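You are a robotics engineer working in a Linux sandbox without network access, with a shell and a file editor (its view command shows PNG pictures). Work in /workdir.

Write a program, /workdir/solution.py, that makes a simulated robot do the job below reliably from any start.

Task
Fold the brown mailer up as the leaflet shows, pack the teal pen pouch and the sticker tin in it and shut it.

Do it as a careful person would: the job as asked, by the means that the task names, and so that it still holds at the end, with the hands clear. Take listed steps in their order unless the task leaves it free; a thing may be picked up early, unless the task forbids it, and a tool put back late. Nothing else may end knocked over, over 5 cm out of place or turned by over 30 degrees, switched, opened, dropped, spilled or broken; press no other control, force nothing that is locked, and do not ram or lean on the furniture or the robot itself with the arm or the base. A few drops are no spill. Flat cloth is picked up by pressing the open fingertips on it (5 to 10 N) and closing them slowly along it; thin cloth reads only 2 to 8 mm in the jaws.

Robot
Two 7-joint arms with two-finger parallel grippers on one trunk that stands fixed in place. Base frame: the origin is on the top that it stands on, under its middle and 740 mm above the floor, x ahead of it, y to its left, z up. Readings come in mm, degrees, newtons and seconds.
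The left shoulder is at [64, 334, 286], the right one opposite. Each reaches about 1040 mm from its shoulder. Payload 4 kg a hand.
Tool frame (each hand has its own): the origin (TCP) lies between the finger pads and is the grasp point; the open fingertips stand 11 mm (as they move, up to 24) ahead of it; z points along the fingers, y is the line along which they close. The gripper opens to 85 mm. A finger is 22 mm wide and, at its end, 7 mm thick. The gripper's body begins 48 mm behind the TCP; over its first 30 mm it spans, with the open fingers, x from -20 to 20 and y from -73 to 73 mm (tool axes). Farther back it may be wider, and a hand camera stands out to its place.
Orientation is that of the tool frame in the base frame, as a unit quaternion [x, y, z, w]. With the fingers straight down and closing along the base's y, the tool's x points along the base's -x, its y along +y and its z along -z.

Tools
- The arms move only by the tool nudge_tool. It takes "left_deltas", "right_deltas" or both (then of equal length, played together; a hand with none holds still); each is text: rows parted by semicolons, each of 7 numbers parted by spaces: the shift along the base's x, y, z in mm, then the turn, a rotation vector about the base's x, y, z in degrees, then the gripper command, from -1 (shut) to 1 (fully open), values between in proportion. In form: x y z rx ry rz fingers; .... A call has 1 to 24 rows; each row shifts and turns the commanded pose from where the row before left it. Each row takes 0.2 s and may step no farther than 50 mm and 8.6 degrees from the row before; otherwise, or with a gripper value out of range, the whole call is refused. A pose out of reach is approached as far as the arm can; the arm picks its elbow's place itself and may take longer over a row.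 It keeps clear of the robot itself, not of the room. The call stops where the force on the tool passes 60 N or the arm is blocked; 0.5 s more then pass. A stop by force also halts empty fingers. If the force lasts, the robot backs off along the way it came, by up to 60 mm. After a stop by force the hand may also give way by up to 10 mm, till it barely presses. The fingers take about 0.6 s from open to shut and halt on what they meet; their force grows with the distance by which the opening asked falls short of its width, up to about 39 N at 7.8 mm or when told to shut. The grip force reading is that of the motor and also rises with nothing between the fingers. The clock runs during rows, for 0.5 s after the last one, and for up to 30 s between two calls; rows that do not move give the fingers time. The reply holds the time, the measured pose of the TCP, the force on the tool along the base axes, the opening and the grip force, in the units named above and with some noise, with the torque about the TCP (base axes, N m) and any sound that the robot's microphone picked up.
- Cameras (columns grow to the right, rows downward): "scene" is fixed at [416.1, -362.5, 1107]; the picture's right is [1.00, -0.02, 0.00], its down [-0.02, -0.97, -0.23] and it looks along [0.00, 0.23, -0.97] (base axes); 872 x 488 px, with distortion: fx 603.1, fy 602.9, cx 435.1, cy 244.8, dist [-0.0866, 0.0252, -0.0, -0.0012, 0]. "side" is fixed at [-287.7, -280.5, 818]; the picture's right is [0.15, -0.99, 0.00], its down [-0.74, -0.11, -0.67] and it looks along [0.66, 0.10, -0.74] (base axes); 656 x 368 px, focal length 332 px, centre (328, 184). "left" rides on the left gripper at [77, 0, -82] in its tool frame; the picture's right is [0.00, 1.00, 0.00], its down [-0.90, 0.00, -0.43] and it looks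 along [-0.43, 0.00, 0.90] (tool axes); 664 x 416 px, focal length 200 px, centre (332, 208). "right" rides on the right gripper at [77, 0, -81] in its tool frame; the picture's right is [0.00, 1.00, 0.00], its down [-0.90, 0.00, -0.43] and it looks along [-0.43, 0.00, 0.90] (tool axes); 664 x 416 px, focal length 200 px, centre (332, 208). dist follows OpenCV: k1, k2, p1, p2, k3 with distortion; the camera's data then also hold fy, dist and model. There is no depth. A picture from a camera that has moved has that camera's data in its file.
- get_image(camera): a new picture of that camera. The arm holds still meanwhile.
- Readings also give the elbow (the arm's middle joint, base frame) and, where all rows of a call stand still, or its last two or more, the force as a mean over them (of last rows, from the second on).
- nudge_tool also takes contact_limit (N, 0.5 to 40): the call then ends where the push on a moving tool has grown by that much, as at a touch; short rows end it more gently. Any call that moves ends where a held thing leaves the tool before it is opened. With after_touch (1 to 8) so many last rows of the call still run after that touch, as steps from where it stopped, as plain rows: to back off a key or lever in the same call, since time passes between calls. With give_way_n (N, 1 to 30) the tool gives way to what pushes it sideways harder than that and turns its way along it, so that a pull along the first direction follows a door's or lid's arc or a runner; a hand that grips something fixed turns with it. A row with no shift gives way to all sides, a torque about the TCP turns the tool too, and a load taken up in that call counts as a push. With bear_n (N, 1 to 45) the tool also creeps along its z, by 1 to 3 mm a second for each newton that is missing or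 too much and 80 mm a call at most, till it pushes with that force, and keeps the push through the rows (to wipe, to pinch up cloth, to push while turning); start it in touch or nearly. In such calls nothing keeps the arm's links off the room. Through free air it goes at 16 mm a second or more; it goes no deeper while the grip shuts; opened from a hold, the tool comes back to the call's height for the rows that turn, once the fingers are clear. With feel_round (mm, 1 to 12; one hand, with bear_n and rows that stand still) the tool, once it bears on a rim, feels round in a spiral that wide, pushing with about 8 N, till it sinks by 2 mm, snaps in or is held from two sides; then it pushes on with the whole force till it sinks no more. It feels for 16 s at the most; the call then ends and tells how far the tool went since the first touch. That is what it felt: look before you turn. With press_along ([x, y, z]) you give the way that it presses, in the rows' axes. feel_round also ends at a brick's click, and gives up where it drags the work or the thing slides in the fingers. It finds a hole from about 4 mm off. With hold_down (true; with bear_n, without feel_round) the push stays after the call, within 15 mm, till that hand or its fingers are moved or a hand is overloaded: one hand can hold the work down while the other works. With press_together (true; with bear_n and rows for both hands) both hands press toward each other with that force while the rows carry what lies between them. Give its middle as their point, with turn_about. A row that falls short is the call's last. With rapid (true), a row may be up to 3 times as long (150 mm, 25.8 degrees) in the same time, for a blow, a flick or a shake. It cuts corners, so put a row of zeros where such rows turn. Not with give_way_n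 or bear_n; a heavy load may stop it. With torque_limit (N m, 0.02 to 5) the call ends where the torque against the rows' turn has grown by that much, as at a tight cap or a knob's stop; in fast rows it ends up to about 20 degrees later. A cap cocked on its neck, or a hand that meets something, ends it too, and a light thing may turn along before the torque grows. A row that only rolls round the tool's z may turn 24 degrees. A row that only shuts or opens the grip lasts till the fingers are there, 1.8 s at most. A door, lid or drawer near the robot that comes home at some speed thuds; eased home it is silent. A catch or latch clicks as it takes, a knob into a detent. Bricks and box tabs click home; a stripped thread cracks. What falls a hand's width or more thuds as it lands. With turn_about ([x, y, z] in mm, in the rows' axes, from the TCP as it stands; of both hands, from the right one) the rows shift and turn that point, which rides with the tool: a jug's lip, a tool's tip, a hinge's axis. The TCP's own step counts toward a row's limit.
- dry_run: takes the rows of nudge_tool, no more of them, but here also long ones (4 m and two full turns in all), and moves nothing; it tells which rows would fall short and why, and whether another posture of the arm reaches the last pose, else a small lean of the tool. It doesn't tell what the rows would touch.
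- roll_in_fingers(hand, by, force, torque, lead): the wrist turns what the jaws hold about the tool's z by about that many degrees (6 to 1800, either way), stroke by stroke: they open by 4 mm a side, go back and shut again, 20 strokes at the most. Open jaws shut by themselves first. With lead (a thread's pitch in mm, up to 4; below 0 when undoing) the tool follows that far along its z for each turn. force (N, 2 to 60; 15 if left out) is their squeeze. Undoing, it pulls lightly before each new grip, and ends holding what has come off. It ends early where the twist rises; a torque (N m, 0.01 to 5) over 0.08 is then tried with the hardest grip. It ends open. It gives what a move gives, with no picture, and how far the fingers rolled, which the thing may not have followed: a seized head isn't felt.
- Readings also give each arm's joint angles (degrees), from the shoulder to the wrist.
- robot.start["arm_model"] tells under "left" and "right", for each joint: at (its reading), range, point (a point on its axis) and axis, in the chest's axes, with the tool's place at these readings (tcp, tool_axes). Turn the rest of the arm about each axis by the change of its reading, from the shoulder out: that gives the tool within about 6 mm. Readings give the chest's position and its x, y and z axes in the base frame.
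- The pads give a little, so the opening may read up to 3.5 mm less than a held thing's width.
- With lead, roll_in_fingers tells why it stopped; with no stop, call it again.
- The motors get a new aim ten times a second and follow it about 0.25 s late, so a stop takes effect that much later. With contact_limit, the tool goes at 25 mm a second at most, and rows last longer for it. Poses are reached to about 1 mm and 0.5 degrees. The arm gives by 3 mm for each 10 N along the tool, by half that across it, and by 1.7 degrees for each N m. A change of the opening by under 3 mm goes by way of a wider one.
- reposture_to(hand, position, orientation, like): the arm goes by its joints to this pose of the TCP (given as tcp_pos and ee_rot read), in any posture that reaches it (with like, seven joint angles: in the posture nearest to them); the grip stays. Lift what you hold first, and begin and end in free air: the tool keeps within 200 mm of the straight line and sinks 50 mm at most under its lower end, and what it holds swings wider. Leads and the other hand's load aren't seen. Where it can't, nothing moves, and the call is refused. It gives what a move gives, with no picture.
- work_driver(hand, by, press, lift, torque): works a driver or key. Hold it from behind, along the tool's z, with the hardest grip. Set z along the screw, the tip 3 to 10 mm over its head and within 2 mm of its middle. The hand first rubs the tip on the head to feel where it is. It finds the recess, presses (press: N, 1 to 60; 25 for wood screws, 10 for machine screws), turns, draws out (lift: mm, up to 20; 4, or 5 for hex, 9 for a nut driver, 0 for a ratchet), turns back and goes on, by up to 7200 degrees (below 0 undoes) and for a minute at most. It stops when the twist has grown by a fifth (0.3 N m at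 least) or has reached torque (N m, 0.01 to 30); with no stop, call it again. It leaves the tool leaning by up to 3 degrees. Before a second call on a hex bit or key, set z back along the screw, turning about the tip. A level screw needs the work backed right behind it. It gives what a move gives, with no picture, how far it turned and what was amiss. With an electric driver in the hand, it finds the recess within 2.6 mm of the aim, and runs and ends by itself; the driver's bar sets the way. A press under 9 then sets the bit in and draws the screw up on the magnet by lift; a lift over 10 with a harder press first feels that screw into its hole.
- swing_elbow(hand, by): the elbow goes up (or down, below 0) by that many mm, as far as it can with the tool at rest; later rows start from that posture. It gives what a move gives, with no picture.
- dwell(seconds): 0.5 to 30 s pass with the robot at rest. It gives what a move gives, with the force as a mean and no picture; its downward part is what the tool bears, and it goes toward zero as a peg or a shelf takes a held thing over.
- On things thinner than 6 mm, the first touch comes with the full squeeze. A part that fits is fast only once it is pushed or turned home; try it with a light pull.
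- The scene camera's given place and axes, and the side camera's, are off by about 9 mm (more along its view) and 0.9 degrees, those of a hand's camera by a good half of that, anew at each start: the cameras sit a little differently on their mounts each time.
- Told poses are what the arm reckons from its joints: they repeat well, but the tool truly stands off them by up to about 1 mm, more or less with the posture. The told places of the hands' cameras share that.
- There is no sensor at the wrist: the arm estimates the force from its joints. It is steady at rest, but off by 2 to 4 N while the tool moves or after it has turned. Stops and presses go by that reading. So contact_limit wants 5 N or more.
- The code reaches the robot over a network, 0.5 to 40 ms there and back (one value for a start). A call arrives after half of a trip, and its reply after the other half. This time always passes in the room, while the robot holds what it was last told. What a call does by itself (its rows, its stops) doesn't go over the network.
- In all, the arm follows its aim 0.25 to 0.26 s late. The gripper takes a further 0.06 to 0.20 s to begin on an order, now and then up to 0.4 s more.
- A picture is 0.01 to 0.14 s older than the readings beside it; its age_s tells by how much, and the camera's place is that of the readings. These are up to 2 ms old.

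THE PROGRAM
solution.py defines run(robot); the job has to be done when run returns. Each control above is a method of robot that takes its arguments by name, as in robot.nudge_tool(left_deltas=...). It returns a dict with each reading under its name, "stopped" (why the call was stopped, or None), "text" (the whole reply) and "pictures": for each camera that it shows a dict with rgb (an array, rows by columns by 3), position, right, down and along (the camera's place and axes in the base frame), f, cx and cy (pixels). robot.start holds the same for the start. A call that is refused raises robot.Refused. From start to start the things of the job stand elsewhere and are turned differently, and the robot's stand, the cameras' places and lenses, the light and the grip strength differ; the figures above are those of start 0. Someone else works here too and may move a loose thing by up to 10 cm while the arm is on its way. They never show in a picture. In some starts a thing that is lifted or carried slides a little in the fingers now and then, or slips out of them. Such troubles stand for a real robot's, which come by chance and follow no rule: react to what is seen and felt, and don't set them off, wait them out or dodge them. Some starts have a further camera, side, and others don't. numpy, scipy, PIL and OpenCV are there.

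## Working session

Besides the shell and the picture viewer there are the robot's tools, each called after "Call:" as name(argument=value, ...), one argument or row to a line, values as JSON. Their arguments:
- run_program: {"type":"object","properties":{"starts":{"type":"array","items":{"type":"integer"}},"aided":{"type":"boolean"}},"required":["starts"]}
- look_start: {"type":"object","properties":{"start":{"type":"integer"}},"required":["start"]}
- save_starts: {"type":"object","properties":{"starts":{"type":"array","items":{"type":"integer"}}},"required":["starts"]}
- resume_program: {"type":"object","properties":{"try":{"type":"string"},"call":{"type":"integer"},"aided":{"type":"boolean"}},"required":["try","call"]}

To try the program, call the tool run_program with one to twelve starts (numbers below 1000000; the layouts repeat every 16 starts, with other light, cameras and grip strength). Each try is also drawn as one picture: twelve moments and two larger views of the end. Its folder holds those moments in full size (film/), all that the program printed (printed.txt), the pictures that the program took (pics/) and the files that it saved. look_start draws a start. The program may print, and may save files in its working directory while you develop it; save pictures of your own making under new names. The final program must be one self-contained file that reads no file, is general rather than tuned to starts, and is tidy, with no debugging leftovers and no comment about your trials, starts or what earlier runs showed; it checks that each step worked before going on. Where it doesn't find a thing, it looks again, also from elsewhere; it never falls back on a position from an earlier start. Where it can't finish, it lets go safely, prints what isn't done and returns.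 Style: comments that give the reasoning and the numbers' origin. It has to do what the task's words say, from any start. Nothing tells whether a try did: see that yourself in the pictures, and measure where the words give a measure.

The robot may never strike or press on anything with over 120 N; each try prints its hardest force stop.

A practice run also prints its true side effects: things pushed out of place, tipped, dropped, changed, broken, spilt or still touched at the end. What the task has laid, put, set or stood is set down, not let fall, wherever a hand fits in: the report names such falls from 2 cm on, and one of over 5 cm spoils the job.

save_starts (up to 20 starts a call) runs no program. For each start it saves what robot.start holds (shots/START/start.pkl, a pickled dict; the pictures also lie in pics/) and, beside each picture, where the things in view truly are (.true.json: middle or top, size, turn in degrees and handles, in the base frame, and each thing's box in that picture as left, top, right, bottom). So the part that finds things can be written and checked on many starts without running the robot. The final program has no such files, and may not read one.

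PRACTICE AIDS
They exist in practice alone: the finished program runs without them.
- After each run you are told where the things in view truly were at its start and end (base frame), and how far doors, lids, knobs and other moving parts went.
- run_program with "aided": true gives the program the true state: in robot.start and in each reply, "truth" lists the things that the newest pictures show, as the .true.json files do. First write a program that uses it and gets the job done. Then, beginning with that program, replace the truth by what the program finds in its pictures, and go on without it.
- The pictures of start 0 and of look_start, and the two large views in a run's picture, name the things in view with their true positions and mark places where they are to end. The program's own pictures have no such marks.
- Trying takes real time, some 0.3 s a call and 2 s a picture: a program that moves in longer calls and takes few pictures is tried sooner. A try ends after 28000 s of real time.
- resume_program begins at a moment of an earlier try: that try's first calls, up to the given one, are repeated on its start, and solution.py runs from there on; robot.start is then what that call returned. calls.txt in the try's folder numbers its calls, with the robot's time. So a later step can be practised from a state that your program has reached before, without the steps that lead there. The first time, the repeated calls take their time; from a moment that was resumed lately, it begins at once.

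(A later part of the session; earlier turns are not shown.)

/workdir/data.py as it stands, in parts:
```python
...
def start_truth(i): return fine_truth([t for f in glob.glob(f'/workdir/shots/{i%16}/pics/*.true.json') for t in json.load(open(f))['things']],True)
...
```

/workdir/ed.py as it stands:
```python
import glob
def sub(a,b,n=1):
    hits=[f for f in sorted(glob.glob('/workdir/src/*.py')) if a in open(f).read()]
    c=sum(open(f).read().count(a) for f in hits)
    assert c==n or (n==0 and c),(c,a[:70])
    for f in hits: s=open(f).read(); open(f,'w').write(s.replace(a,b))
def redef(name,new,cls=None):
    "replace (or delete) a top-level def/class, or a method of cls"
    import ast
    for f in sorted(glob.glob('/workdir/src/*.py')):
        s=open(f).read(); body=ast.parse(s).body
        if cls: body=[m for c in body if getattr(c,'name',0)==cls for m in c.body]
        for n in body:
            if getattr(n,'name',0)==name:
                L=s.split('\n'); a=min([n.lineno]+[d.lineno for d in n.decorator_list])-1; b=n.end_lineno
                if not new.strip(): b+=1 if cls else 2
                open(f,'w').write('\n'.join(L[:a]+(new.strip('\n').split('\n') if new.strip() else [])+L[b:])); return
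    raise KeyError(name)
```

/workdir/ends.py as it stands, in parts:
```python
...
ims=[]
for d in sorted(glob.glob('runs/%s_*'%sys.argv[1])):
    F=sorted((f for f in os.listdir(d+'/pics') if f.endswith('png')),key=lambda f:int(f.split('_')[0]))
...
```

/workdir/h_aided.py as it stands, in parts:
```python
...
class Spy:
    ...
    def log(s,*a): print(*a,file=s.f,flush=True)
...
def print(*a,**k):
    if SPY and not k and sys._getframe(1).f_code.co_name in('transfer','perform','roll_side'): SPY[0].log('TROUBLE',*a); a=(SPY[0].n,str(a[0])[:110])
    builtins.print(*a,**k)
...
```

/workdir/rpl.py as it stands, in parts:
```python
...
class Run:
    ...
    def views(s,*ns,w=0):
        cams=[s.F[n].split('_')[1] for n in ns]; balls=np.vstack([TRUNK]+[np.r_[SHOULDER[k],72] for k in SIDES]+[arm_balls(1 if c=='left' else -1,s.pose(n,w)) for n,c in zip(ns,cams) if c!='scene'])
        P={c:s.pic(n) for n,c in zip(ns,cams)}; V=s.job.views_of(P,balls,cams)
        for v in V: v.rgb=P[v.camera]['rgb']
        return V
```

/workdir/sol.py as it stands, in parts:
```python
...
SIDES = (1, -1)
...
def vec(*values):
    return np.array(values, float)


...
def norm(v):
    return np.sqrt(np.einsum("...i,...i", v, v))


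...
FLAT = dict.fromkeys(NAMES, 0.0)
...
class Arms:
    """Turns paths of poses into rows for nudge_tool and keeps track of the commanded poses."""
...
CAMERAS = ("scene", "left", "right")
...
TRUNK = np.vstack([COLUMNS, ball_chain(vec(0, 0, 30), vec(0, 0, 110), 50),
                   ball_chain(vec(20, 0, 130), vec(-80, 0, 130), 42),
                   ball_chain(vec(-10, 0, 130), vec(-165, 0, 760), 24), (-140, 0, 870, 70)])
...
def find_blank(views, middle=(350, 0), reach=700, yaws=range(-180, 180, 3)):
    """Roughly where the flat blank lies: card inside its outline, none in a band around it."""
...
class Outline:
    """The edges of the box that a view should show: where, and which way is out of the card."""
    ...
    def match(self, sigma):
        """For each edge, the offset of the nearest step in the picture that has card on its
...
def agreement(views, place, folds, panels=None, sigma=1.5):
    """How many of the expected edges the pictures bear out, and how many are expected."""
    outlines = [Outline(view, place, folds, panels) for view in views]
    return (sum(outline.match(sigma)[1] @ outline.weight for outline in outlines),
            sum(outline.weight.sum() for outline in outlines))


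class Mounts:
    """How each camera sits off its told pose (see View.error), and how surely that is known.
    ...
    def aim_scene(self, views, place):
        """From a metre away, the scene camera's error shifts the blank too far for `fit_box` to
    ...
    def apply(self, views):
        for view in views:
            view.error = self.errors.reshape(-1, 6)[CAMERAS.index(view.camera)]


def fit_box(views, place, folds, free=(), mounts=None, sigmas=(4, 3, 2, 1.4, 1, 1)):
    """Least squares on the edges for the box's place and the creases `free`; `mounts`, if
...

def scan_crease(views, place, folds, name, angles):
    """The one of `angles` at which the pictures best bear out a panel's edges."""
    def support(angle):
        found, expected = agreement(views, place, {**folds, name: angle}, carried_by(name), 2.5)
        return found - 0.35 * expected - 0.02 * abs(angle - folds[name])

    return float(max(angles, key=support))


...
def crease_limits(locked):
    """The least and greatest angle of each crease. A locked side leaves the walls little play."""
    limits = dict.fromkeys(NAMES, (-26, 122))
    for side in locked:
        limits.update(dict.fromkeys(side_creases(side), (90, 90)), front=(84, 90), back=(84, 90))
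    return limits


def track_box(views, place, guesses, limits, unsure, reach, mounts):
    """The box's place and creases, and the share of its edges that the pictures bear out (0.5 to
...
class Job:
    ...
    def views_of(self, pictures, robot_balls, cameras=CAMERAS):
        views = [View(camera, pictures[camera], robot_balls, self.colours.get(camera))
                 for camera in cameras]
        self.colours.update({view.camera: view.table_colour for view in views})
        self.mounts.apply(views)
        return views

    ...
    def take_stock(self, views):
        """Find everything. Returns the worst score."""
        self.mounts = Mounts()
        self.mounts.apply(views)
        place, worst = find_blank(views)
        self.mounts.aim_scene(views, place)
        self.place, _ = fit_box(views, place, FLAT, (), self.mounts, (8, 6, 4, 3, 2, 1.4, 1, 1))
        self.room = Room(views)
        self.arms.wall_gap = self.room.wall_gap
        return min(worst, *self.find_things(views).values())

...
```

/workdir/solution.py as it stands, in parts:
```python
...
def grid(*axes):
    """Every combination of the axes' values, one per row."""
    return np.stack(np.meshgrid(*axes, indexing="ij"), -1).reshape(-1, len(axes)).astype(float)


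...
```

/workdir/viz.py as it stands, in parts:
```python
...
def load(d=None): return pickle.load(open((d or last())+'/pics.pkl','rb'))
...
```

Call:
resume_program(
  try="087_start901",
  call=40,
  aided=true,
)

```text
start 901: the program ran to its end; ended at 85 s after 3 calls; force stops 0; side effects: order box is still touched; picture: runs/088_start901/film.png
truly, at the start (base frame, mm): brown mailer middle [215.0, 11.0, 2.0], turned 65.0 degrees; teal pen pouch middle [196.0, -263.0, 11.0], turned 156.0 degrees; brown mailer inside top [211.0, 13.0, 3.0], turned 65.0 degrees; sticker tin middle [214.0, 285.0, 9.0], turned -171.0 degrees; brown mailer front wall middle [294.0, -26.0, 2.0], turned to 0.0 degrees (shut 90.0, open 0.0); brown mailer right inner wall middle [299.0, 192.0, 2.0], turned to 0.0 degrees (shut 90.0, open 0.0); brown mailer left front ear middle [242.0, -134.0, 2.0], turned to -0.0 degrees (shut 90.0, open 0.0); brown mailer right wall top middle [284.0, 161.0, 2.0], turned to 0.0 degrees (shut 90.0, open 0.0); brown mailer right front ear middle [344.0, 83.0, 2.0], turned to -0.0 degrees (shut 90.0, open 0.0); brown mailer right outer wall middle [270.0, 129.0, 2.0], turned to -0.0 degrees (shut 90.0, open 0.0); brown mailer left outer wall middle [160.0, -107.0, 2.0], turned to -0.0 degrees (shut 90.0, open 0.0); brown mailer left wall top middle [145.0, -138.0, 2.0], turned to 0.0 degrees (shut 90.0, open 0.0); brown mailer right back ear middle [187.0, 157.0, 2.0], turned to 0.0 degrees (shut 90.0, open 0.0); brown mailer left inner wall middle [130.0, -169.0, 2.0], turned to 0.0 degrees (shut 90.0, open 0.0); brown mailer back wall middle [135.0, 48.0, 2.0], turned to -0.0 degrees (shut 90.0, open 0.0); brown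 mailer left back ear middle [85.0, -61.0, 2.0], turned to 0.0 degrees (shut 90.0, open 0.0)
truly, at the end (base frame, mm): brown mailer middle [215.0, 11.0, 2.0], turned 65.0 degrees; teal pen pouch middle [275.0, -562.0, 11.0], turned 146.0 degrees; brown mailer inside top [211.0, 13.0, 3.0], turned 65.0 degrees; sticker tin middle [214.0, 285.0, 9.0], turned -171.0 degrees; brown mailer front wall middle [294.0, -26.0, 2.0], turned to 0.0 degrees (shut 90.0, open 0.0); brown mailer back wall middle [135.0, 48.0, 2.0], turned to 0.0 degrees (shut 90.0, open 0.0); brown mailer left front ear middle [242.0, -134.0, 2.0], turned to 0.0 degrees (shut 90.0, open 0.0); brown mailer left outer wall middle [160.0, -107.0, 2.0], turned to 0.0 degrees (shut 90.0, open 0.0); brown mailer left back ear middle [85.0, -61.0, 2.0], turned to 0.0 degrees (shut 90.0, open 0.0); brown mailer left wall top middle [145.0, -138.0, 2.0], turned to -0.0 degrees (shut 90.0, open 0.0); brown mailer lid middle [57.0, 85.0, 2.0], turned to -0.0 degrees (shut 90.0, open 0.0); brown mailer right front ear middle [344.0, 83.0, 2.0], turned to -0.0 degrees (shut 90.0, open 0.0); brown mailer right back ear middle [187.0, 156.0, 2.0], turned to 0.0 degrees (shut 90.0, open 0.0); brown mailer right outer wall middle [270.0, 129.0, 2.0], turned to 0.0 degrees (shut 90.0, open 0.0); brown mailer left lid wing middle [10.0, -15.0, 2.0], turned to 0.0 degrees (shut 90.0, open 0.0); brown mailer left inner wall middle [130.0, -169.0, 2.0], turned to -0.0 degrees (shut 90.0, open 0.0)
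truly, parts that move: brown mailer front wall turns from 90 (shut) to 0 (open) degrees: 0 at the start, 0 to 0 on the way, 0 at the end; brown mailer right inner wall turns from 90 (shut) to 0 (open) degrees: 0 at the start, 0 to 0 on the way, 0 at the end; brown mailer left front ear turns from 90 (shut) to 0 (open) degrees: -0 at the start, -0 to -0 on the way, 0 at the end; brown mailer right wall top turns from 90 (shut) to 0 (open) degrees: 0 at the start, 0 to 0 on the way, 0 at the end; brown mailer right front ear turns from 90 (shut) to 0 (open) degrees: -0 at the start, -0 to -0 on the way, -0 at the end; brown mailer right outer wall turns from 90 (shut) to 0 (open) degrees: -0 at the start, -0 to -0 on the way, 0 at the end; brown mailer left outer wall turns from 90 (shut) to 0 (open) degrees: -0 at the start, -0 to -0 on the way, 0 at the end; brown mailer left wall top turns from 90 (shut) to 0 (open) degrees: 0 at the start, 0 to 0 on the way, -0 at the end
[214.6  11.   65. ]
1 [-24.5  25.6   2.5] [-0.8  5.8 31.1]
-1 [ -25.6 -135.5    0.1] [ 3.7 -1.9  4.6]
```

Call:
save_starts(
  starts=[901],
)

```text
shots/901: start.pkl, pics/000_scene.true.json, pics/000_right.true.json, pics/000_left.true.json, pics/000_side.true.json
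```

```bash
cd /workdir && ./mk && cat > q3.py <<'E'
from rpl import *
import pickle
r=Run('087_start901'); j=r.job; S=pickle.load(open('shots/901/start.pkl','rb'))
A=Arms(types.SimpleNamespace(start=S)); balls=np.vstack([TRUNK,*map(A.balls,SIDES)])
V=r.views(10,11,12); W=j.views_of(S['pictures'],balls)
for v in W: v.rgb=S['pictures'][v.camera]['rgb']
V+=W; T=vec(214.6,11,65)
print(find_blank(V)); print(j.take_stock(V),j.place-T,j.mounts.errors.reshape(3,6),[('%.0f/%.0f'%agreement([v],j.place,FLAT)) for v in V],[v.table_colour for v in V[:3]])
def draw(v,place):
    im=cv2.resize(v.rgb[...,::-1].copy(),None,fx=2,fy=2); o=Outline(v,place,FLAT); vote=o.match(1.5)[1]
    for p,w in zip(o.pixels,vote): cv2.circle(im,tuple(np.int32(p*2+1)),2,(255,0,0) if w>.5 else (0,0,255),-1)
    return cv2.resize(im,(664,416),interpolation=cv2.INTER_AREA)
ims=[draw(v,j.place) for v in V]
for n in (34,43,53,58):
    U=r.views(n,n+1,n+2); j.place,_,share=track_box(U,j.place,[FLAT],crease_limits(()),(),120,j.mounts); print(n,j.place-T,share,j.mounts.errors[6:],[('%.0f/%.0f'%agreement([v],j.place,FLAT)) for v in U])
    if n==34: ims+=[draw(v,j.place) for v in U]
cv2.imwrite('v/a.png',np.vstack([np.hstack(ims[k:k+3]) for k in (0,3,6)]))
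E
python3 q3.py
```

```text
(array([235.,   5.,  66.]), np.float32(0.523934))
0.523934 [11.3 -4.1 -0.3] [[ -3.6   4.3  -9.    0.7   0.8   0.3]
 [  4.   -4.7 -17.7   0.2   0.3  -0.5]
 [  5.  -11.1  -3.5  -0.9   0.1  -0.9]] ['224/288', '123/163', '136/201', '218/282', '22/93', '15/107'] [array([2. , 0.3, 5.1], dtype=float32), array([3.7, 0.4, 5.1], dtype=float32), array([2.3, 0.3, 5.1], dtype=float32)]
34 [ 9.9 -3.5 -0.2] 0.44581119460658175 [  4.   -4.7 -17.7   0.2   0.3  -0.5   5.  -11.1  -3.5  -0.9   0.1  -0.9] ['117/172', '32/163', '78/156']
43 [11.  -5.5 -0.2] 0.6280436028901242 [  4.6  -6.  -19.6   0.    0.3  -0.6   2.  -12.5  -2.7  -1.1   0.3  -0.8] ['124/171', '27/57', '74/110']
53 [10.7 -6.6 -0.6] 0.5176386999342899 [  6.2  -5.  -18.3   0.2   0.2  -0.6   0.3 -11.5  -1.5  -1.    0.3  -0.6] ['122/174', '22/171', '129/162']
58 [10.5 -5.2 -0.6] 0.5456862437452602 [  7.1  -4.8 -17.7   0.2   0.1  -0.6  -0.6 -11.1  -1.2  -1.    0.3  -0.5] ['130/172', '35/161', '112/155']
```

View /workdir/v/a.png

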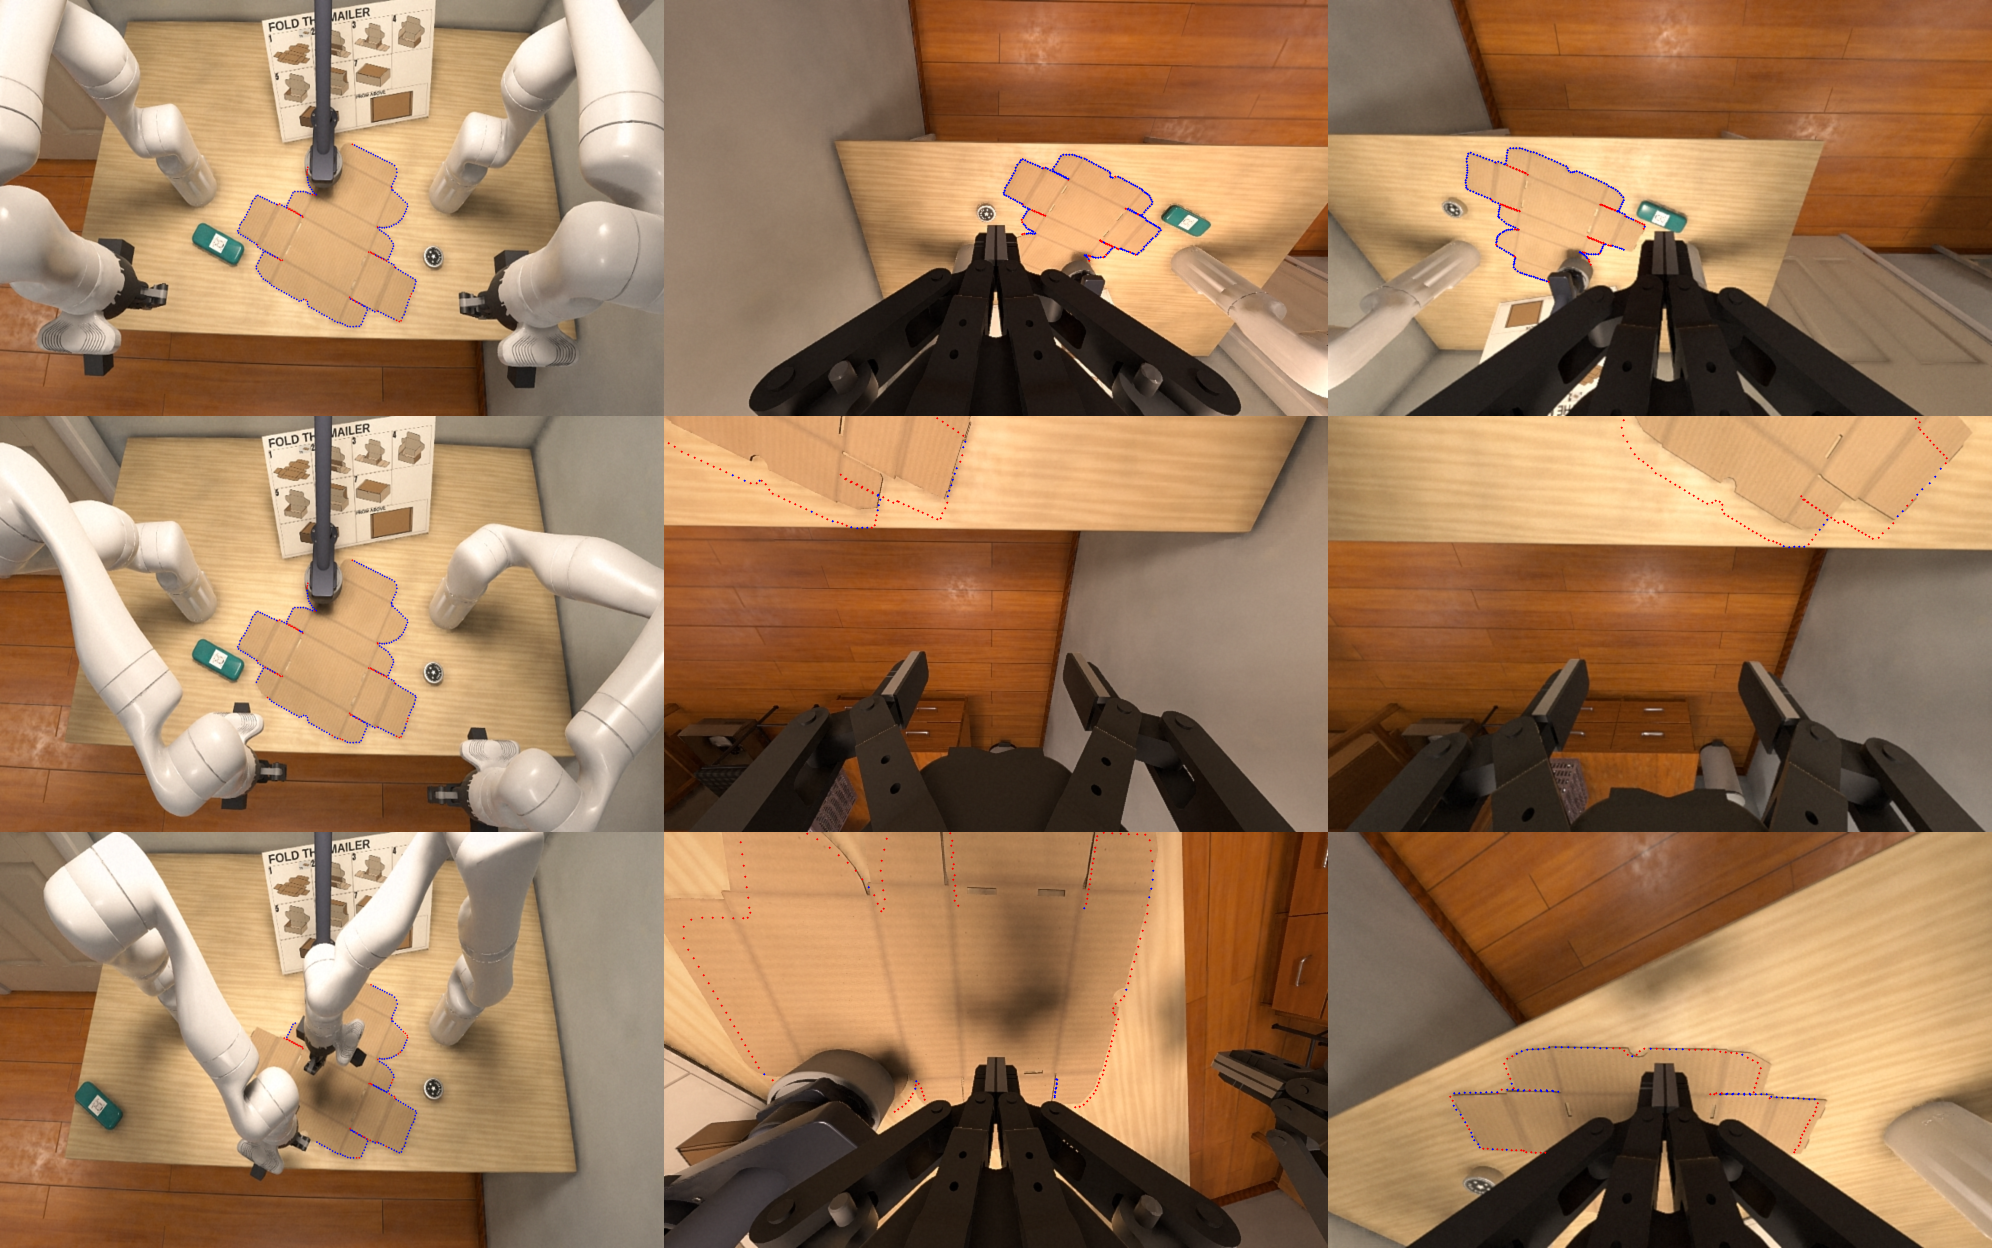

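```bash
cd /workdir && cat > e.py <<'E'
from ed import *
sub("""def scan_crease(""",'''def calibrate(views, rough):
    """The flat blank's place and the cameras' mounts. The `rough` place shares the scene camera's
    error, and from 20 mm off the outline can catch on other edges in a close view. So the fit is
    begun from several places, and the one that the pictures bear out best counts."""
    def fitted(start):
        mounts = Mounts()
        mounts.apply(views)
        mounts.aim_scene(views, start)
        place, _ = fit_box(views, start, FLAT, (), mounts, (8, 6, 4, 3, 2, 1.4, 1, 1))
        return place, mounts, agreement(views, place, FLAT)[0]

    starts = rough + 15 * np.array([0 * X, X, -X, Y, -Y])
    place, mounts, _ = max(map(fitted, starts), key=lambda fit: fit[2])
    mounts.apply(views)
    return place, mounts


def scan_crease(''')
sub("""        self.mounts = Mounts()
        self.mounts.apply(views)
        place, worst = find_blank(views)
        self.mounts.aim_scene(views, place)
        self.place, _ = fit_box(views, place, FLAT, (), self.mounts, (8, 6, 4, 3, 2, 1.4, 1, 1))
""","""        Mounts().apply(views)
        rough, worst = find_blank(views)
        self.place, self.mounts = calibrate(views, rough)
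""")
E
python3 e.py; ./mk; grep -n "def start_truth" -A8 data.py; ls -d runs/0[6-8]*_start* | awk -F_ '{print $1}' | uniq -c | tr '\n' ' '; cat > q8.py <<'E'
from rpl import *
import sys,glob,time
from data import start_truth
for d in sum([sorted(glob.glob('runs/%s_*'%a)) for a in sys.argv[1:]],[]):
    try:
        r=Run(d[5:]); j=r.job; ns=list(r.F)[:3]; r.F.update({-k-1:'000_'+c for k,c in enumerate(CAMERAS)})
        V=r.views(*ns)+r.views(-1,-2,-3,w=85)
    except Exception as e: print(d,repr(e)[:50]); continue
    T=start_truth(int(d.split('start')[1])); rough,_=find_blank(V); log=[]; ag=sol.agreement
    def spy(views,place,folds): a=ag(views,place,folds); log.append('%3.0f:%.0f'%(a[0],norm((place-T)[:2]))); return a
    sol.agreement=spy; t=time.time(); p,m=calibrate(V,rough); sol.agreement=ag
    print(d[5:].replace('_start',' '),'%.0f'%norm((rough-T)[:2]),*log,'=> %.1f'%norm((p-T)[:2]),'worst view %.2f'%min((a+10)/(b+15) for a,b in (ag([v],p,FLAT) for v in V)),flush=True)
E
(timeout 560 python3 q8.py 087 077 > /tmp/s1 2>&1 & timeout 560 python3 q8.py 083 068 > /tmp/s2 2>&1; wait; cat /tmp/s1 /tmp/s2)
```

```text
34:def start_truth(i): return fine_truth([t for f in glob.glob(f'/workdir/shots/{i%16}/pics/*.true.json') for t in json.load(open(f))['things']],True)
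35-def load_look(run,start,k):
36-    d=glob.glob(f'/workdir/runs/*{run}_start{start}')[0]; L=pickle.load(open(f'{d}/look{k:02d}.pkl','rb')); a=arms_of(L['reply']); balls=np.vstack([sol.TRUNK,a.balls(1),a.balls(-1)]); V=[]
37-    for i,c in enumerate(sol.CAMERAS):
38-        p=dict(L['pictures'][c]); p['rgb']=cv2.imdecode(p['rgb'],1); v=sol.View(c,p,balls,L['colours'].get(c)); v.rgb=p['rgb']; v.error=L['errors'].reshape(-1,6)[i]; V.append(v)
39-    L['views']=V; L['arms']=a; return L
40-def true_state(L):
41-    import solution as S
42-    T=L['T']; f={k:T[n]['now'] for k,n in S.TN.items() if n in T}
     10 runs/060       8 runs/061       1 runs/062       1 runs/063       1 runs/064       1 runs/065       1 runs/066       1 runs/067      10 runs/068       1 runs/069       1 runs/070       1 runs/071       1 runs/072       1 runs/073       1 runs/074       1 runs/075       1 runs/076      12 runs/077       2 runs/078       1 runs/080       1 runs/081       1 runs/082      12 runs/083       1 runs/084       1 runs/085       1 runs/086      12 runs/087       1 runs/088 087 806 8 821:1 716:9 821:1 821:1 819:2 => 1.1 worst view 0.69
087 808 5 718:1 712:1 718:1 718:1 718:1 => 1.2 worst view 0.63
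087 896 1 830:0 829:0 831:0 830:0 831:0 => 0.2 worst view 0.64
087 897 9 699:1 699:1 699:1 699:1 699:1 => 0.8 worst view 0.65
087 898 5 876:0 875:0 875:0 875:0 876:0 => 0.3 worst view 0.70
087 901 21 739:12 710:23 862:2 730:7 734:14 => 1.6 worst view 0.68
087 902 4 641:1 641:1 641:1 637:1 641:1 => 1.1 worst view 0.67
087 903 9 534:1 533:0 446:7 534:1 533:0 => 0.5 worst view 0.64
087 904 10 697:1 690:2 697:1 696:1 693:2 => 1.4 worst view 0.47
087 907 2 822:1 823:1 822:1 823:1 823:1 => 0.8 worst view 0.68
087 909 9 898:1 898:1 900:1 899:1 899:1 => 0.7 worst view 0.69
087 910 5 632:2 633:2 632:2 633:2 631:2 => 1.5 worst view 0.67
077 704 9 1118:2 1119:2 1120:2 1118:2 1119:2 => 1.9 worst view 0.67
077 705 8 881:1 822:1 881:1 880:1 881:1 => 0.7 worst view 0.67
077 706 7 810:2 810:2 811:2 810:2 671:5 => 2.0 worst view 0.64
077 707 22 799:1 784:3 799:1 784:3 799:1 => 0.6 worst view 0.71
077 708 5 779:1 778:1 782:1 780:1 780:1 => 0.9 worst view 0.66
077 709 8 732:1 732:1 732:1 732:1 731:1 => 1.3 worst view 0.67
077 711 4 518:3 497:6 519:3 515:6 517:3 => 3.0 worst view 0.36
077 713 15 702:1 669:5 643:4 643:12 708:1 => 1.1 worst view 0.68
077 715 2 828:1 827:1 826:1 826:1 826:1 => 0.9 worst view 0.70
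077 717 3 769:1 664:4 766:1 767:1 766:1 => 1.1 worst view 0.65
077 718 9 558:3 558:3 558:3 558:3 558:3 => 2.9 worst view 0.67
077 719 5 820:0 820:0 820:0 820:0 820:0 => 0.3 worst view 0.65
083 800 1 1158:1 1157:1 1156:1 1157:1 1157:1 => 1.1 worst view 0.67
083 802 4 867:1 867:1 869:1 868:1 869:1 => 0.9 worst view 0.65
083 803 5 694:1 696:1 696:1 697:1 694:1 => 1.2 worst view 0.68
083 804 9 824:0 761:3 824:0 824:0 806:0 => 0.1 worst view 0.66
083 806 8 821:1 717:9 820:1 821:1 818:2 => 1.1 worst view 0.69
083 808 5 719:1 714:1 718:1 718:1 719:1 => 1.3 worst view 0.64
083 809 5 829:1 802:0 830:1 825:1 829:1 => 0.9 worst view 0.70
083 810 9 616:2 616:2 616:2 616:2 616:2 => 2.0 worst view 0.67
083 812 12 781:1 782:1 782:1 782:1 782:1 => 0.5 worst view 0.63
083 814 10 530:1 531:1 530:1 531:1 531:1 => 0.8 worst view 0.66
083 815 6 965:2 861:6 965:2 964:2 934:4 => 1.9 worst view 0.72
083 830 3 620:0 620:0 620:0 620:0 620:0 => 0.2 worst view 0.65
068 600 10 674:3 677:14 682:1 658:11 677:3 => 0.9 worst view 0.69
068 602 5 691:1 690:1 691:1 691:1 691:1 => 0.9 worst view 0.67
068 603 13 800:1 769:6 805:1 773:3 775:2 => 1.1 worst view 0.60
068 604 5 648:1 649:1 649:1 649:1 649:1 => 0.9 worst view 0.67
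068 607 2 743:1 745:1 697:1 744:1 745:1 => 0.9 worst view 0.71
068 610 5 901:0 901:0 901:0 897:0 901:0 => 0.1 worst view 0.70
068 611 11 651:1 613:6 648:1 652:1 651:1 => 1.2 worst view 0.69
068 612 9 734:2 725:3 751:2 749:2 735:2 => 2.4 worst view 0.59
068 613 10 713:2 683:3 713:2 713:2 701:2 => 1.6 worst view 0.61
068 614 13 889:1 888:1 890:1 890:1 886:1 => 1.2 worst view 0.64
```

```bash
cd /workdir && cat > e.py <<'E'
from ed import *
sub("    starts = rough + 15 * np.array([0 * X, X, -X, Y, -Y])\n","    starts = rough + grid((0, -14, 14), (0, -14, 14), [0])\n")
E
python3 e.py; ./mk; cp solution.py final_089.txt; time python3 q3.py
```

```text
(array([235.,   5.,  66.]), np.float32(0.523934))
0.523934 [-0.9  1.3 -0. ] [[  3.6  -0.1  -4.7   1.1   0.7  -0. ]
 [ -0.2   2.6 -12.4  -0.2   0.2  -0.7]
 [  0.3  -1.    2.5  -1.    0.   -1. ]] ['225/288', '123/163', '136/201', '220/282', '74/85', '84/95'] [array([2. , 0.3, 5.1], dtype=float32), array([3.7, 0.4, 5.1], dtype=float32), array([2.3, 0.3, 5.1], dtype=float32)]
34 [0.3 1.1 0. ] 0.7231878677727467 [-1.2  3.9 -9.4  0.   0.4 -0.8 -0.6  1.5  4.1 -0.6 -0.  -0.8] ['128/171', '106/140', '119/156']
43 [0.5 1.1 0.1] 0.7053419170420243 [-0.9  3.9 -9.2  0.   0.4 -0.8 -0.8  0.9  4.4 -0.7  0.  -0.8] ['125/171', '33/43', '86/111']
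53 [0.5 0.2 0. ] 0.7347717943809207 [-0.6  3.9 -9.1  0.   0.4 -0.8 -1.   1.   4.4 -0.7  0.  -0.8] ['130/174', '114/156', '132/162']
58 [0.5 0.3 0. ] 0.7365348374859777 [-0.3  3.8 -9.1  0.   0.4 -0.9 -1.2  1.   4.5 -0.7  0.1 -0.8] ['131/173', '107/143', '120/151']
real	0m10.972s
user	0m12.712s
sys	0m0.124s
```

Call:
run_program(
  starts=[899,900,905,906,908,911,917,926,912,914,123462,654328],
)

```text
start 899: the program ran to its end; ended at 751 s after 442 calls; force stops 0; side effects: none; picture: runs/090_start899/film.png
truly, at the start (base frame, mm): brown mailer middle [206.0, -102.0, 2.0], turned 56.0 degrees; teal pen pouch middle [265.0, -399.0, 11.0], turned -36.0 degrees; brown mailer inside top [203.0, -100.0, 3.0], turned 56.0 degrees; sticker tin middle [62.0, 220.0, 9.0], turned -25.0 degrees; brown mailer right front ear middle [345.0, -51.0, 2.0], turned to -0.0 degrees (shut 90.0, open 0.0); brown mailer right wall top middle [298.0, 35.0, 2.0], turned to 0.0 degrees (shut 90.0, open 0.0); brown mailer right inner wall middle [317.0, 63.0, 2.0], turned to 0.0 degrees (shut 90.0, open 0.0); brown mailer right outer wall middle [279.0, 6.0, 2.0], turned to -0.0 degrees (shut 90.0, open 0.0); brown mailer front wall middle [279.0, -151.0, 2.0], turned to 0.0 degrees (shut 90.0, open 0.0); brown mailer right back ear middle [201.0, 46.0, 2.0], turned to 0.0 degrees (shut 90.0, open 0.0); brown mailer back wall middle [133.0, -53.0, 2.0], turned to -0.0 degrees (shut 90.0, open 0.0); brown mailer right lid wing middle [123.0, 87.0, 2.0], turned to 0.0 degrees (shut 90.0, open 0.0); brown mailer left front ear middle [211.0, -250.0, 2.0], turned to -0.0 degrees (shut 90.0, open 0.0); brown mailer lid middle [61.0, -5.0, 2.0], turned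 to -0.0 degrees (shut 90.0, open 0.0); brown mailer left outer wall middle [134.0, -210.0, 2.0], turned to -0.0 degrees (shut 90.0, open 0.0); brown mailer left back ear middle [68.0, -154.0, 2.0], turned to 0.0 degrees (shut 90.0, open 0.0)
truly, at the end (base frame, mm): brown mailer middle [321.0, -140.0, 2.0], turned 97.0 degrees; teal pen pouch middle [330.0, -142.0, 14.0], turned 8.0 degrees; brown mailer inside top [317.0, -140.0, 3.0], turned 97.0 degrees; sticker tin middle [329.0, -139.0, 34.0], turned 42.0 degrees; brown mailer right wall top middle [309.0, -45.0, 65.0], turned to 90.8 degrees (shut 90.0, open 0.0); brown mailer left wall top middle [333.0, -234.0, 64.0], turned to 91.4 degrees (shut 90.0, open 0.0); brown mailer right lid wing middle [308.0, -53.0, 41.0], turned to 89.0 degrees (shut 90.0, open 0.0); brown mailer left lid wing middle [330.0, -227.0, 41.0], turned to 89.0 degrees (shut 90.0, open 0.0); brown mailer right outer wall middle [308.0, -42.0, 33.0], turned to 89.6 degrees (shut 90.0, open 0.0); brown mailer left outer wall middle [333.0, -238.0, 33.0], turned to 89.6 degrees (shut 90.0, open 0.0); brown mailer right inner wall middle [309.0, -49.0, 33.0], turned to 88.6 degrees (shut 90.0, open 0.0); brown mailer left inner wall middle [332.0, -231.0, 33.0], turned to 88.0 degrees (shut 90.0, open 0.0); brown mailer right front ear middle [339.0, -42.0, 31.0], turned to 89.5 degrees (shut 90.0, open 0.0); brown mailer left front ear middle [363.0, -230.0, 31.0], turned to 89.5 degrees (shut 90.0, open 0.0); brown mailer right back ear middle [277.0, -50.0, 32.0], turned to 89.5 degrees (shut 90.0, open 0.0); brown mailer left back ear middle [301.0, -238.0, 32.0], turned to 89.5 degrees (shut 90.0, open 0.0)
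truly, parts that move: brown mailer right front ear turns from 90 (shut) to 0 (open) degrees: -0 at the start, -47.3 to 149.3 on the way, 89.5 at the end; brown mailer right wall top turns from 90 (shut) to 0 (open) degrees: 0 at the start, 0 to 99.4 on the way, 90.8 at the end; brown mailer right inner wall turns from 90 (shut) to 0 (open) degrees: 0 at the start, 0 to 99.3 on the way, 88.6 at the end; brown mailer right outer wall turns from 90 (shut) to 0 (open) degrees: -0 at the start, -0 to 90.4 on the way, 89.6 at the end; brown mailer front wall turns from 90 (shut) to 0 (open) degrees: 0 at the start, 0 to 151.6 on the way, 91.2 at the end; brown mailer right back ear turns from 90 (shut) to 0 (open) degrees: 0 at the start, 0 to 169.3 on the way, 89.5 at the end; brown mailer back wall turns from 90 (shut) to 0 (open) degrees: -0 at the start, -0 to 89.1 on the way, 89.1 at the end; brown mailer right lid wing turns from 90 (shut) to 0 (open) degrees: 0 at the start, 0 to 96.1 on the way, 89 at the end

start 900: the program ran to its end; ended at 771 s after 451 calls; force stops 0; side effects: none; picture: runs/090_start900/film.png
truly, at the start (base frame, mm): brown mailer middle [227.0, -31.0, 2.0], turned 73.0 degrees; teal pen pouch middle [267.0, -419.0, 11.0], turned 74.0 degrees; brown mailer inside top [223.0, -30.0, 3.0], turned 73.0 degrees; sticker tin middle [101.0, 224.0, 9.0], turned -22.0 degrees; brown mailer left front ear middle [275.0, -171.0, 2.0], turned to -0.0 degrees (shut 90.0, open 0.0); brown mailer right front ear middle [345.0, 58.0, 2.0], turned to -0.0 degrees (shut 90.0, open 0.0); brown mailer left inner wall middle [170.0, -222.0, 2.0], turned to 0.0 degrees (shut 90.0, open 0.0); brown mailer left wall top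 middle [179.0, -189.0, 2.0], turned to 0.0 degrees (shut 90.0, open 0.0); brown mailer left outer wall middle [190.0, -156.0, 2.0], turned to -0.0 degrees (shut 90.0, open 0.0); brown mailer front wall middle [311.0, -57.0, 2.0], turned to 0.0 degrees (shut 90.0, open 0.0); brown mailer right wall top middle [275.0, 127.0, 2.0], turned to 0.0 degrees (shut 90.0, open 0.0); brown mailer right inner wall middle [285.0, 159.0, 2.0], turned to 0.0 degrees (shut 90.0, open 0.0); brown mailer right outer wall middle [265.0, 93.0, 2.0], turned to -0.0 degrees (shut 90.0, open 0.0)
truly, at the end (base frame, mm): brown mailer middle [323.0, -140.0, 2.0], turned 102.0 degrees; teal pen pouch middle [321.0, -146.0, 14.0], turned -166.0 degrees; brown mailer inside top [319.0, -140.0, 3.0], turned 102.0 degrees; sticker tin middle [328.0, -141.0, 34.0], turned 87.0 degrees; brown mailer right wall top middle [303.0, -46.0, 65.0], turned to 89.8 degrees (shut 90.0, open 0.0); brown mailer left wall top middle [342.0, -233.0, 64.0], turned to 91.4 degrees (shut 90.0, open 0.0); brown mailer left lid wing middle [339.0, -225.0, 42.0], turned to 88.9 degrees (shut 90.0, open 0.0); brown mailer right lid wing middle [303.0, -54.0, 42.0], turned to 89.0 degrees (shut 90.0, open 0.0); brown mailer left outer wall middle [343.0, -236.0, 33.0], turned to 89.6 degrees (shut 90.0, open 0.0); brown mailer right outer wall middle [302.0, -43.0, 33.0], turned to 89.6 degrees (shut 90.0, open 0.0); brown mailer right inner wall middle [304.0, -50.0, 34.0], turned to 89.6 degrees (shut 90.0, open 0.0); brown mailer left inner wall middle [342.0, -229.0, 33.0], turned to 88.0 degrees (shut 90.0, open 0.0); brown mailer left front ear middle [373.0, -226.0, 31.0], turned to 89.5 degrees (shut 90.0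, open 0.0); brown mailer right front ear middle [333.0, -40.0, 31.0], turned to 89.5 degrees (shut 90.0, open 0.0); brown mailer left back ear middle [311.0, -239.0, 32.0], turned to 89.5 degrees (shut 90.0, open 0.0); brown mailer right back ear middle [272.0, -53.0, 32.0], turned to 89.5 degrees (shut 90.0, open 0.0)
truly, parts that move: brown mailer left front ear turns from 90 (shut) to 0 (open) degrees: -0 at the start, -37.9 to 150.3 on the way, 89.5 at the end; brown mailer right front ear turns from 90 (shut) to 0 (open) degrees: -0 at the start, -37.9 to 150.5 on the way, 89.5 at the end; brown mailer left inner wall turns from 90 (shut) to 0 (open) degrees: 0 at the start, 0 to 109.4 on the way, 88 at the end; brown mailer left wall top turns from 90 (shut) to 0 (open) degrees: 0 at the start, 0 to 99.5 on the way, 91.4 at the end; brown mailer left outer wall turns from 90 (shut) to 0 (open) degrees: -0 at the start, -0 to 90.4 on the way, 89.6 at the end; brown mailer front wall turns from 90 (shut) to 0 (open) degrees: 0 at the start, 0 to 149.3 on the way, 91 at the end; brown mailer right wall top turns from 90 (shut) to 0 (open) degrees: 0 at the start, -1.6 to 93.7 on the way, 89.8 at the end; brown mailer right inner wall turns from 90 (shut) to 0 (open) degrees: 0 at the start, 0 to 110.4 on the way, 89.6 at the end

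start 905: the program ran to its end; ended at 717 s after 426 calls; force stops 0; side effects: none; picture: runs/090_start905/film.png
truly, at the start (base frame, mm): brown mailer middle [217.0, -244.0, 2.0], turned 80.0 degrees; teal pen pouch middle [206.0, -594.0, 11.0], turned -146.0 degrees; brown mailer inside top [213.0, -244.0, 3.0], turned 80.0 degrees; sticker tin middle [109.0, 46.0, 9.0], turned -131.0 degrees; brown mailer right inner wall middle [252.0, -48.0, 2.0], turned to 0.0 degrees (shut 90.0, open 0.0); brown mailer right front ear middle [323.0, -141.0, 2.0], turned to -0.0 degrees (shut 90.0, open 0.0); brown mailer right wall top middle [246.0, -82.0, 2.0], turned to 0.0 degrees (shut 90.0, open 0.0); brown mailer right outer wall middle [239.0, -116.0, 2.0], turned to -0.0 degrees (shut 90.0, open 0.0); brown mailer right back ear middle [152.0, -111.0, 2.0], turned to 0.0 degrees (shut 90.0, open 0.0); brown mailer front wall middle [303.0, -260.0, 2.0], turned to 0.0 degrees (shut 90.0, open 0.0); brown mailer left front ear middle [281.0, -378.0, 2.0], turned to -0.0 degrees (shut 90.0, open 0.0); brown mailer right lid wing middle [64.0, -105.0, 2.0], turned to 0.0 degrees (shut 90.0, open 0.0); brown mailer back wall middle [130.0, -229.0, 2.0], turned to -0.0 degrees (shut 90.0, open 0.0); brown mailer left inner wall middle [182.0, -440.0, 2.0], turned to 0.0 degrees (shut 90.0, open 0.0); brown mailer left wall top middle [188.0, -407.0, 2.0], turned to 0.0 degrees (shut 90.0, open 0.0)
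truly, at the end (base frame, mm): brown mailer middle [321.0, -142.0, 2.0], turned 99.0 degrees; teal pen pouch middle [329.0, -147.0, 14.0], turned 8.0 degrees; brown mailer inside top [317.0, -143.0, 3.0], turned 99.0 degrees; sticker tin middle [329.0, -140.0, 34.0], turned -111.0 degrees; brown mailer left wall top middle [335.0, -236.0, 64.0], turned to 91.1 degrees (shut 90.0, open 0.0); brown mailer right wall top middle [307.0, -48.0, 65.0], turned to 90.3 degrees (shut 90.0, open 0.0); brown mailer left lid wing middle [332.0, -229.0, 43.0], turned to 88.9 degrees (shut 90.0, open 0.0); brown mailer right lid wing middle [306.0, -56.0, 43.0], turned to 88.9 degrees (shut 90.0, open 0.0); brown mailer left outer wall middle [336.0, -240.0, 33.0], turned to 89.6 degrees (shut 90.0, open 0.0); brown mailer right outer wall middle [306.0, -45.0, 33.0], turned to 89.6 degrees (shut 90.0, open 0.0); brown mailer left inner wall middle [335.0, -233.0, 33.0], turned to 88.3 degrees (shut 90.0, open 0.0); brown mailer right inner wall middle [307.0, -52.0, 34.0], turned to 89.0 degrees (shut 90.0, open 0.0); brown mailer left front ear middle [366.0, -232.0, 31.0], turned to 89.5 degrees (shut 90.0, open 0.0); brown mailer right front ear middle [337.0, -44.0, 31.0], turned to 89.5 degrees (shut 90.0, open 0.0); brown mailer left back ear middle [304.0, -241.0, 32.0], turned to 89.5 degrees (shut 90.0, open 0.0); brown mailer right back ear middle [275.0, -53.0, 32.0], turned to 89.5 degrees (shut 90.0, open 0.0)
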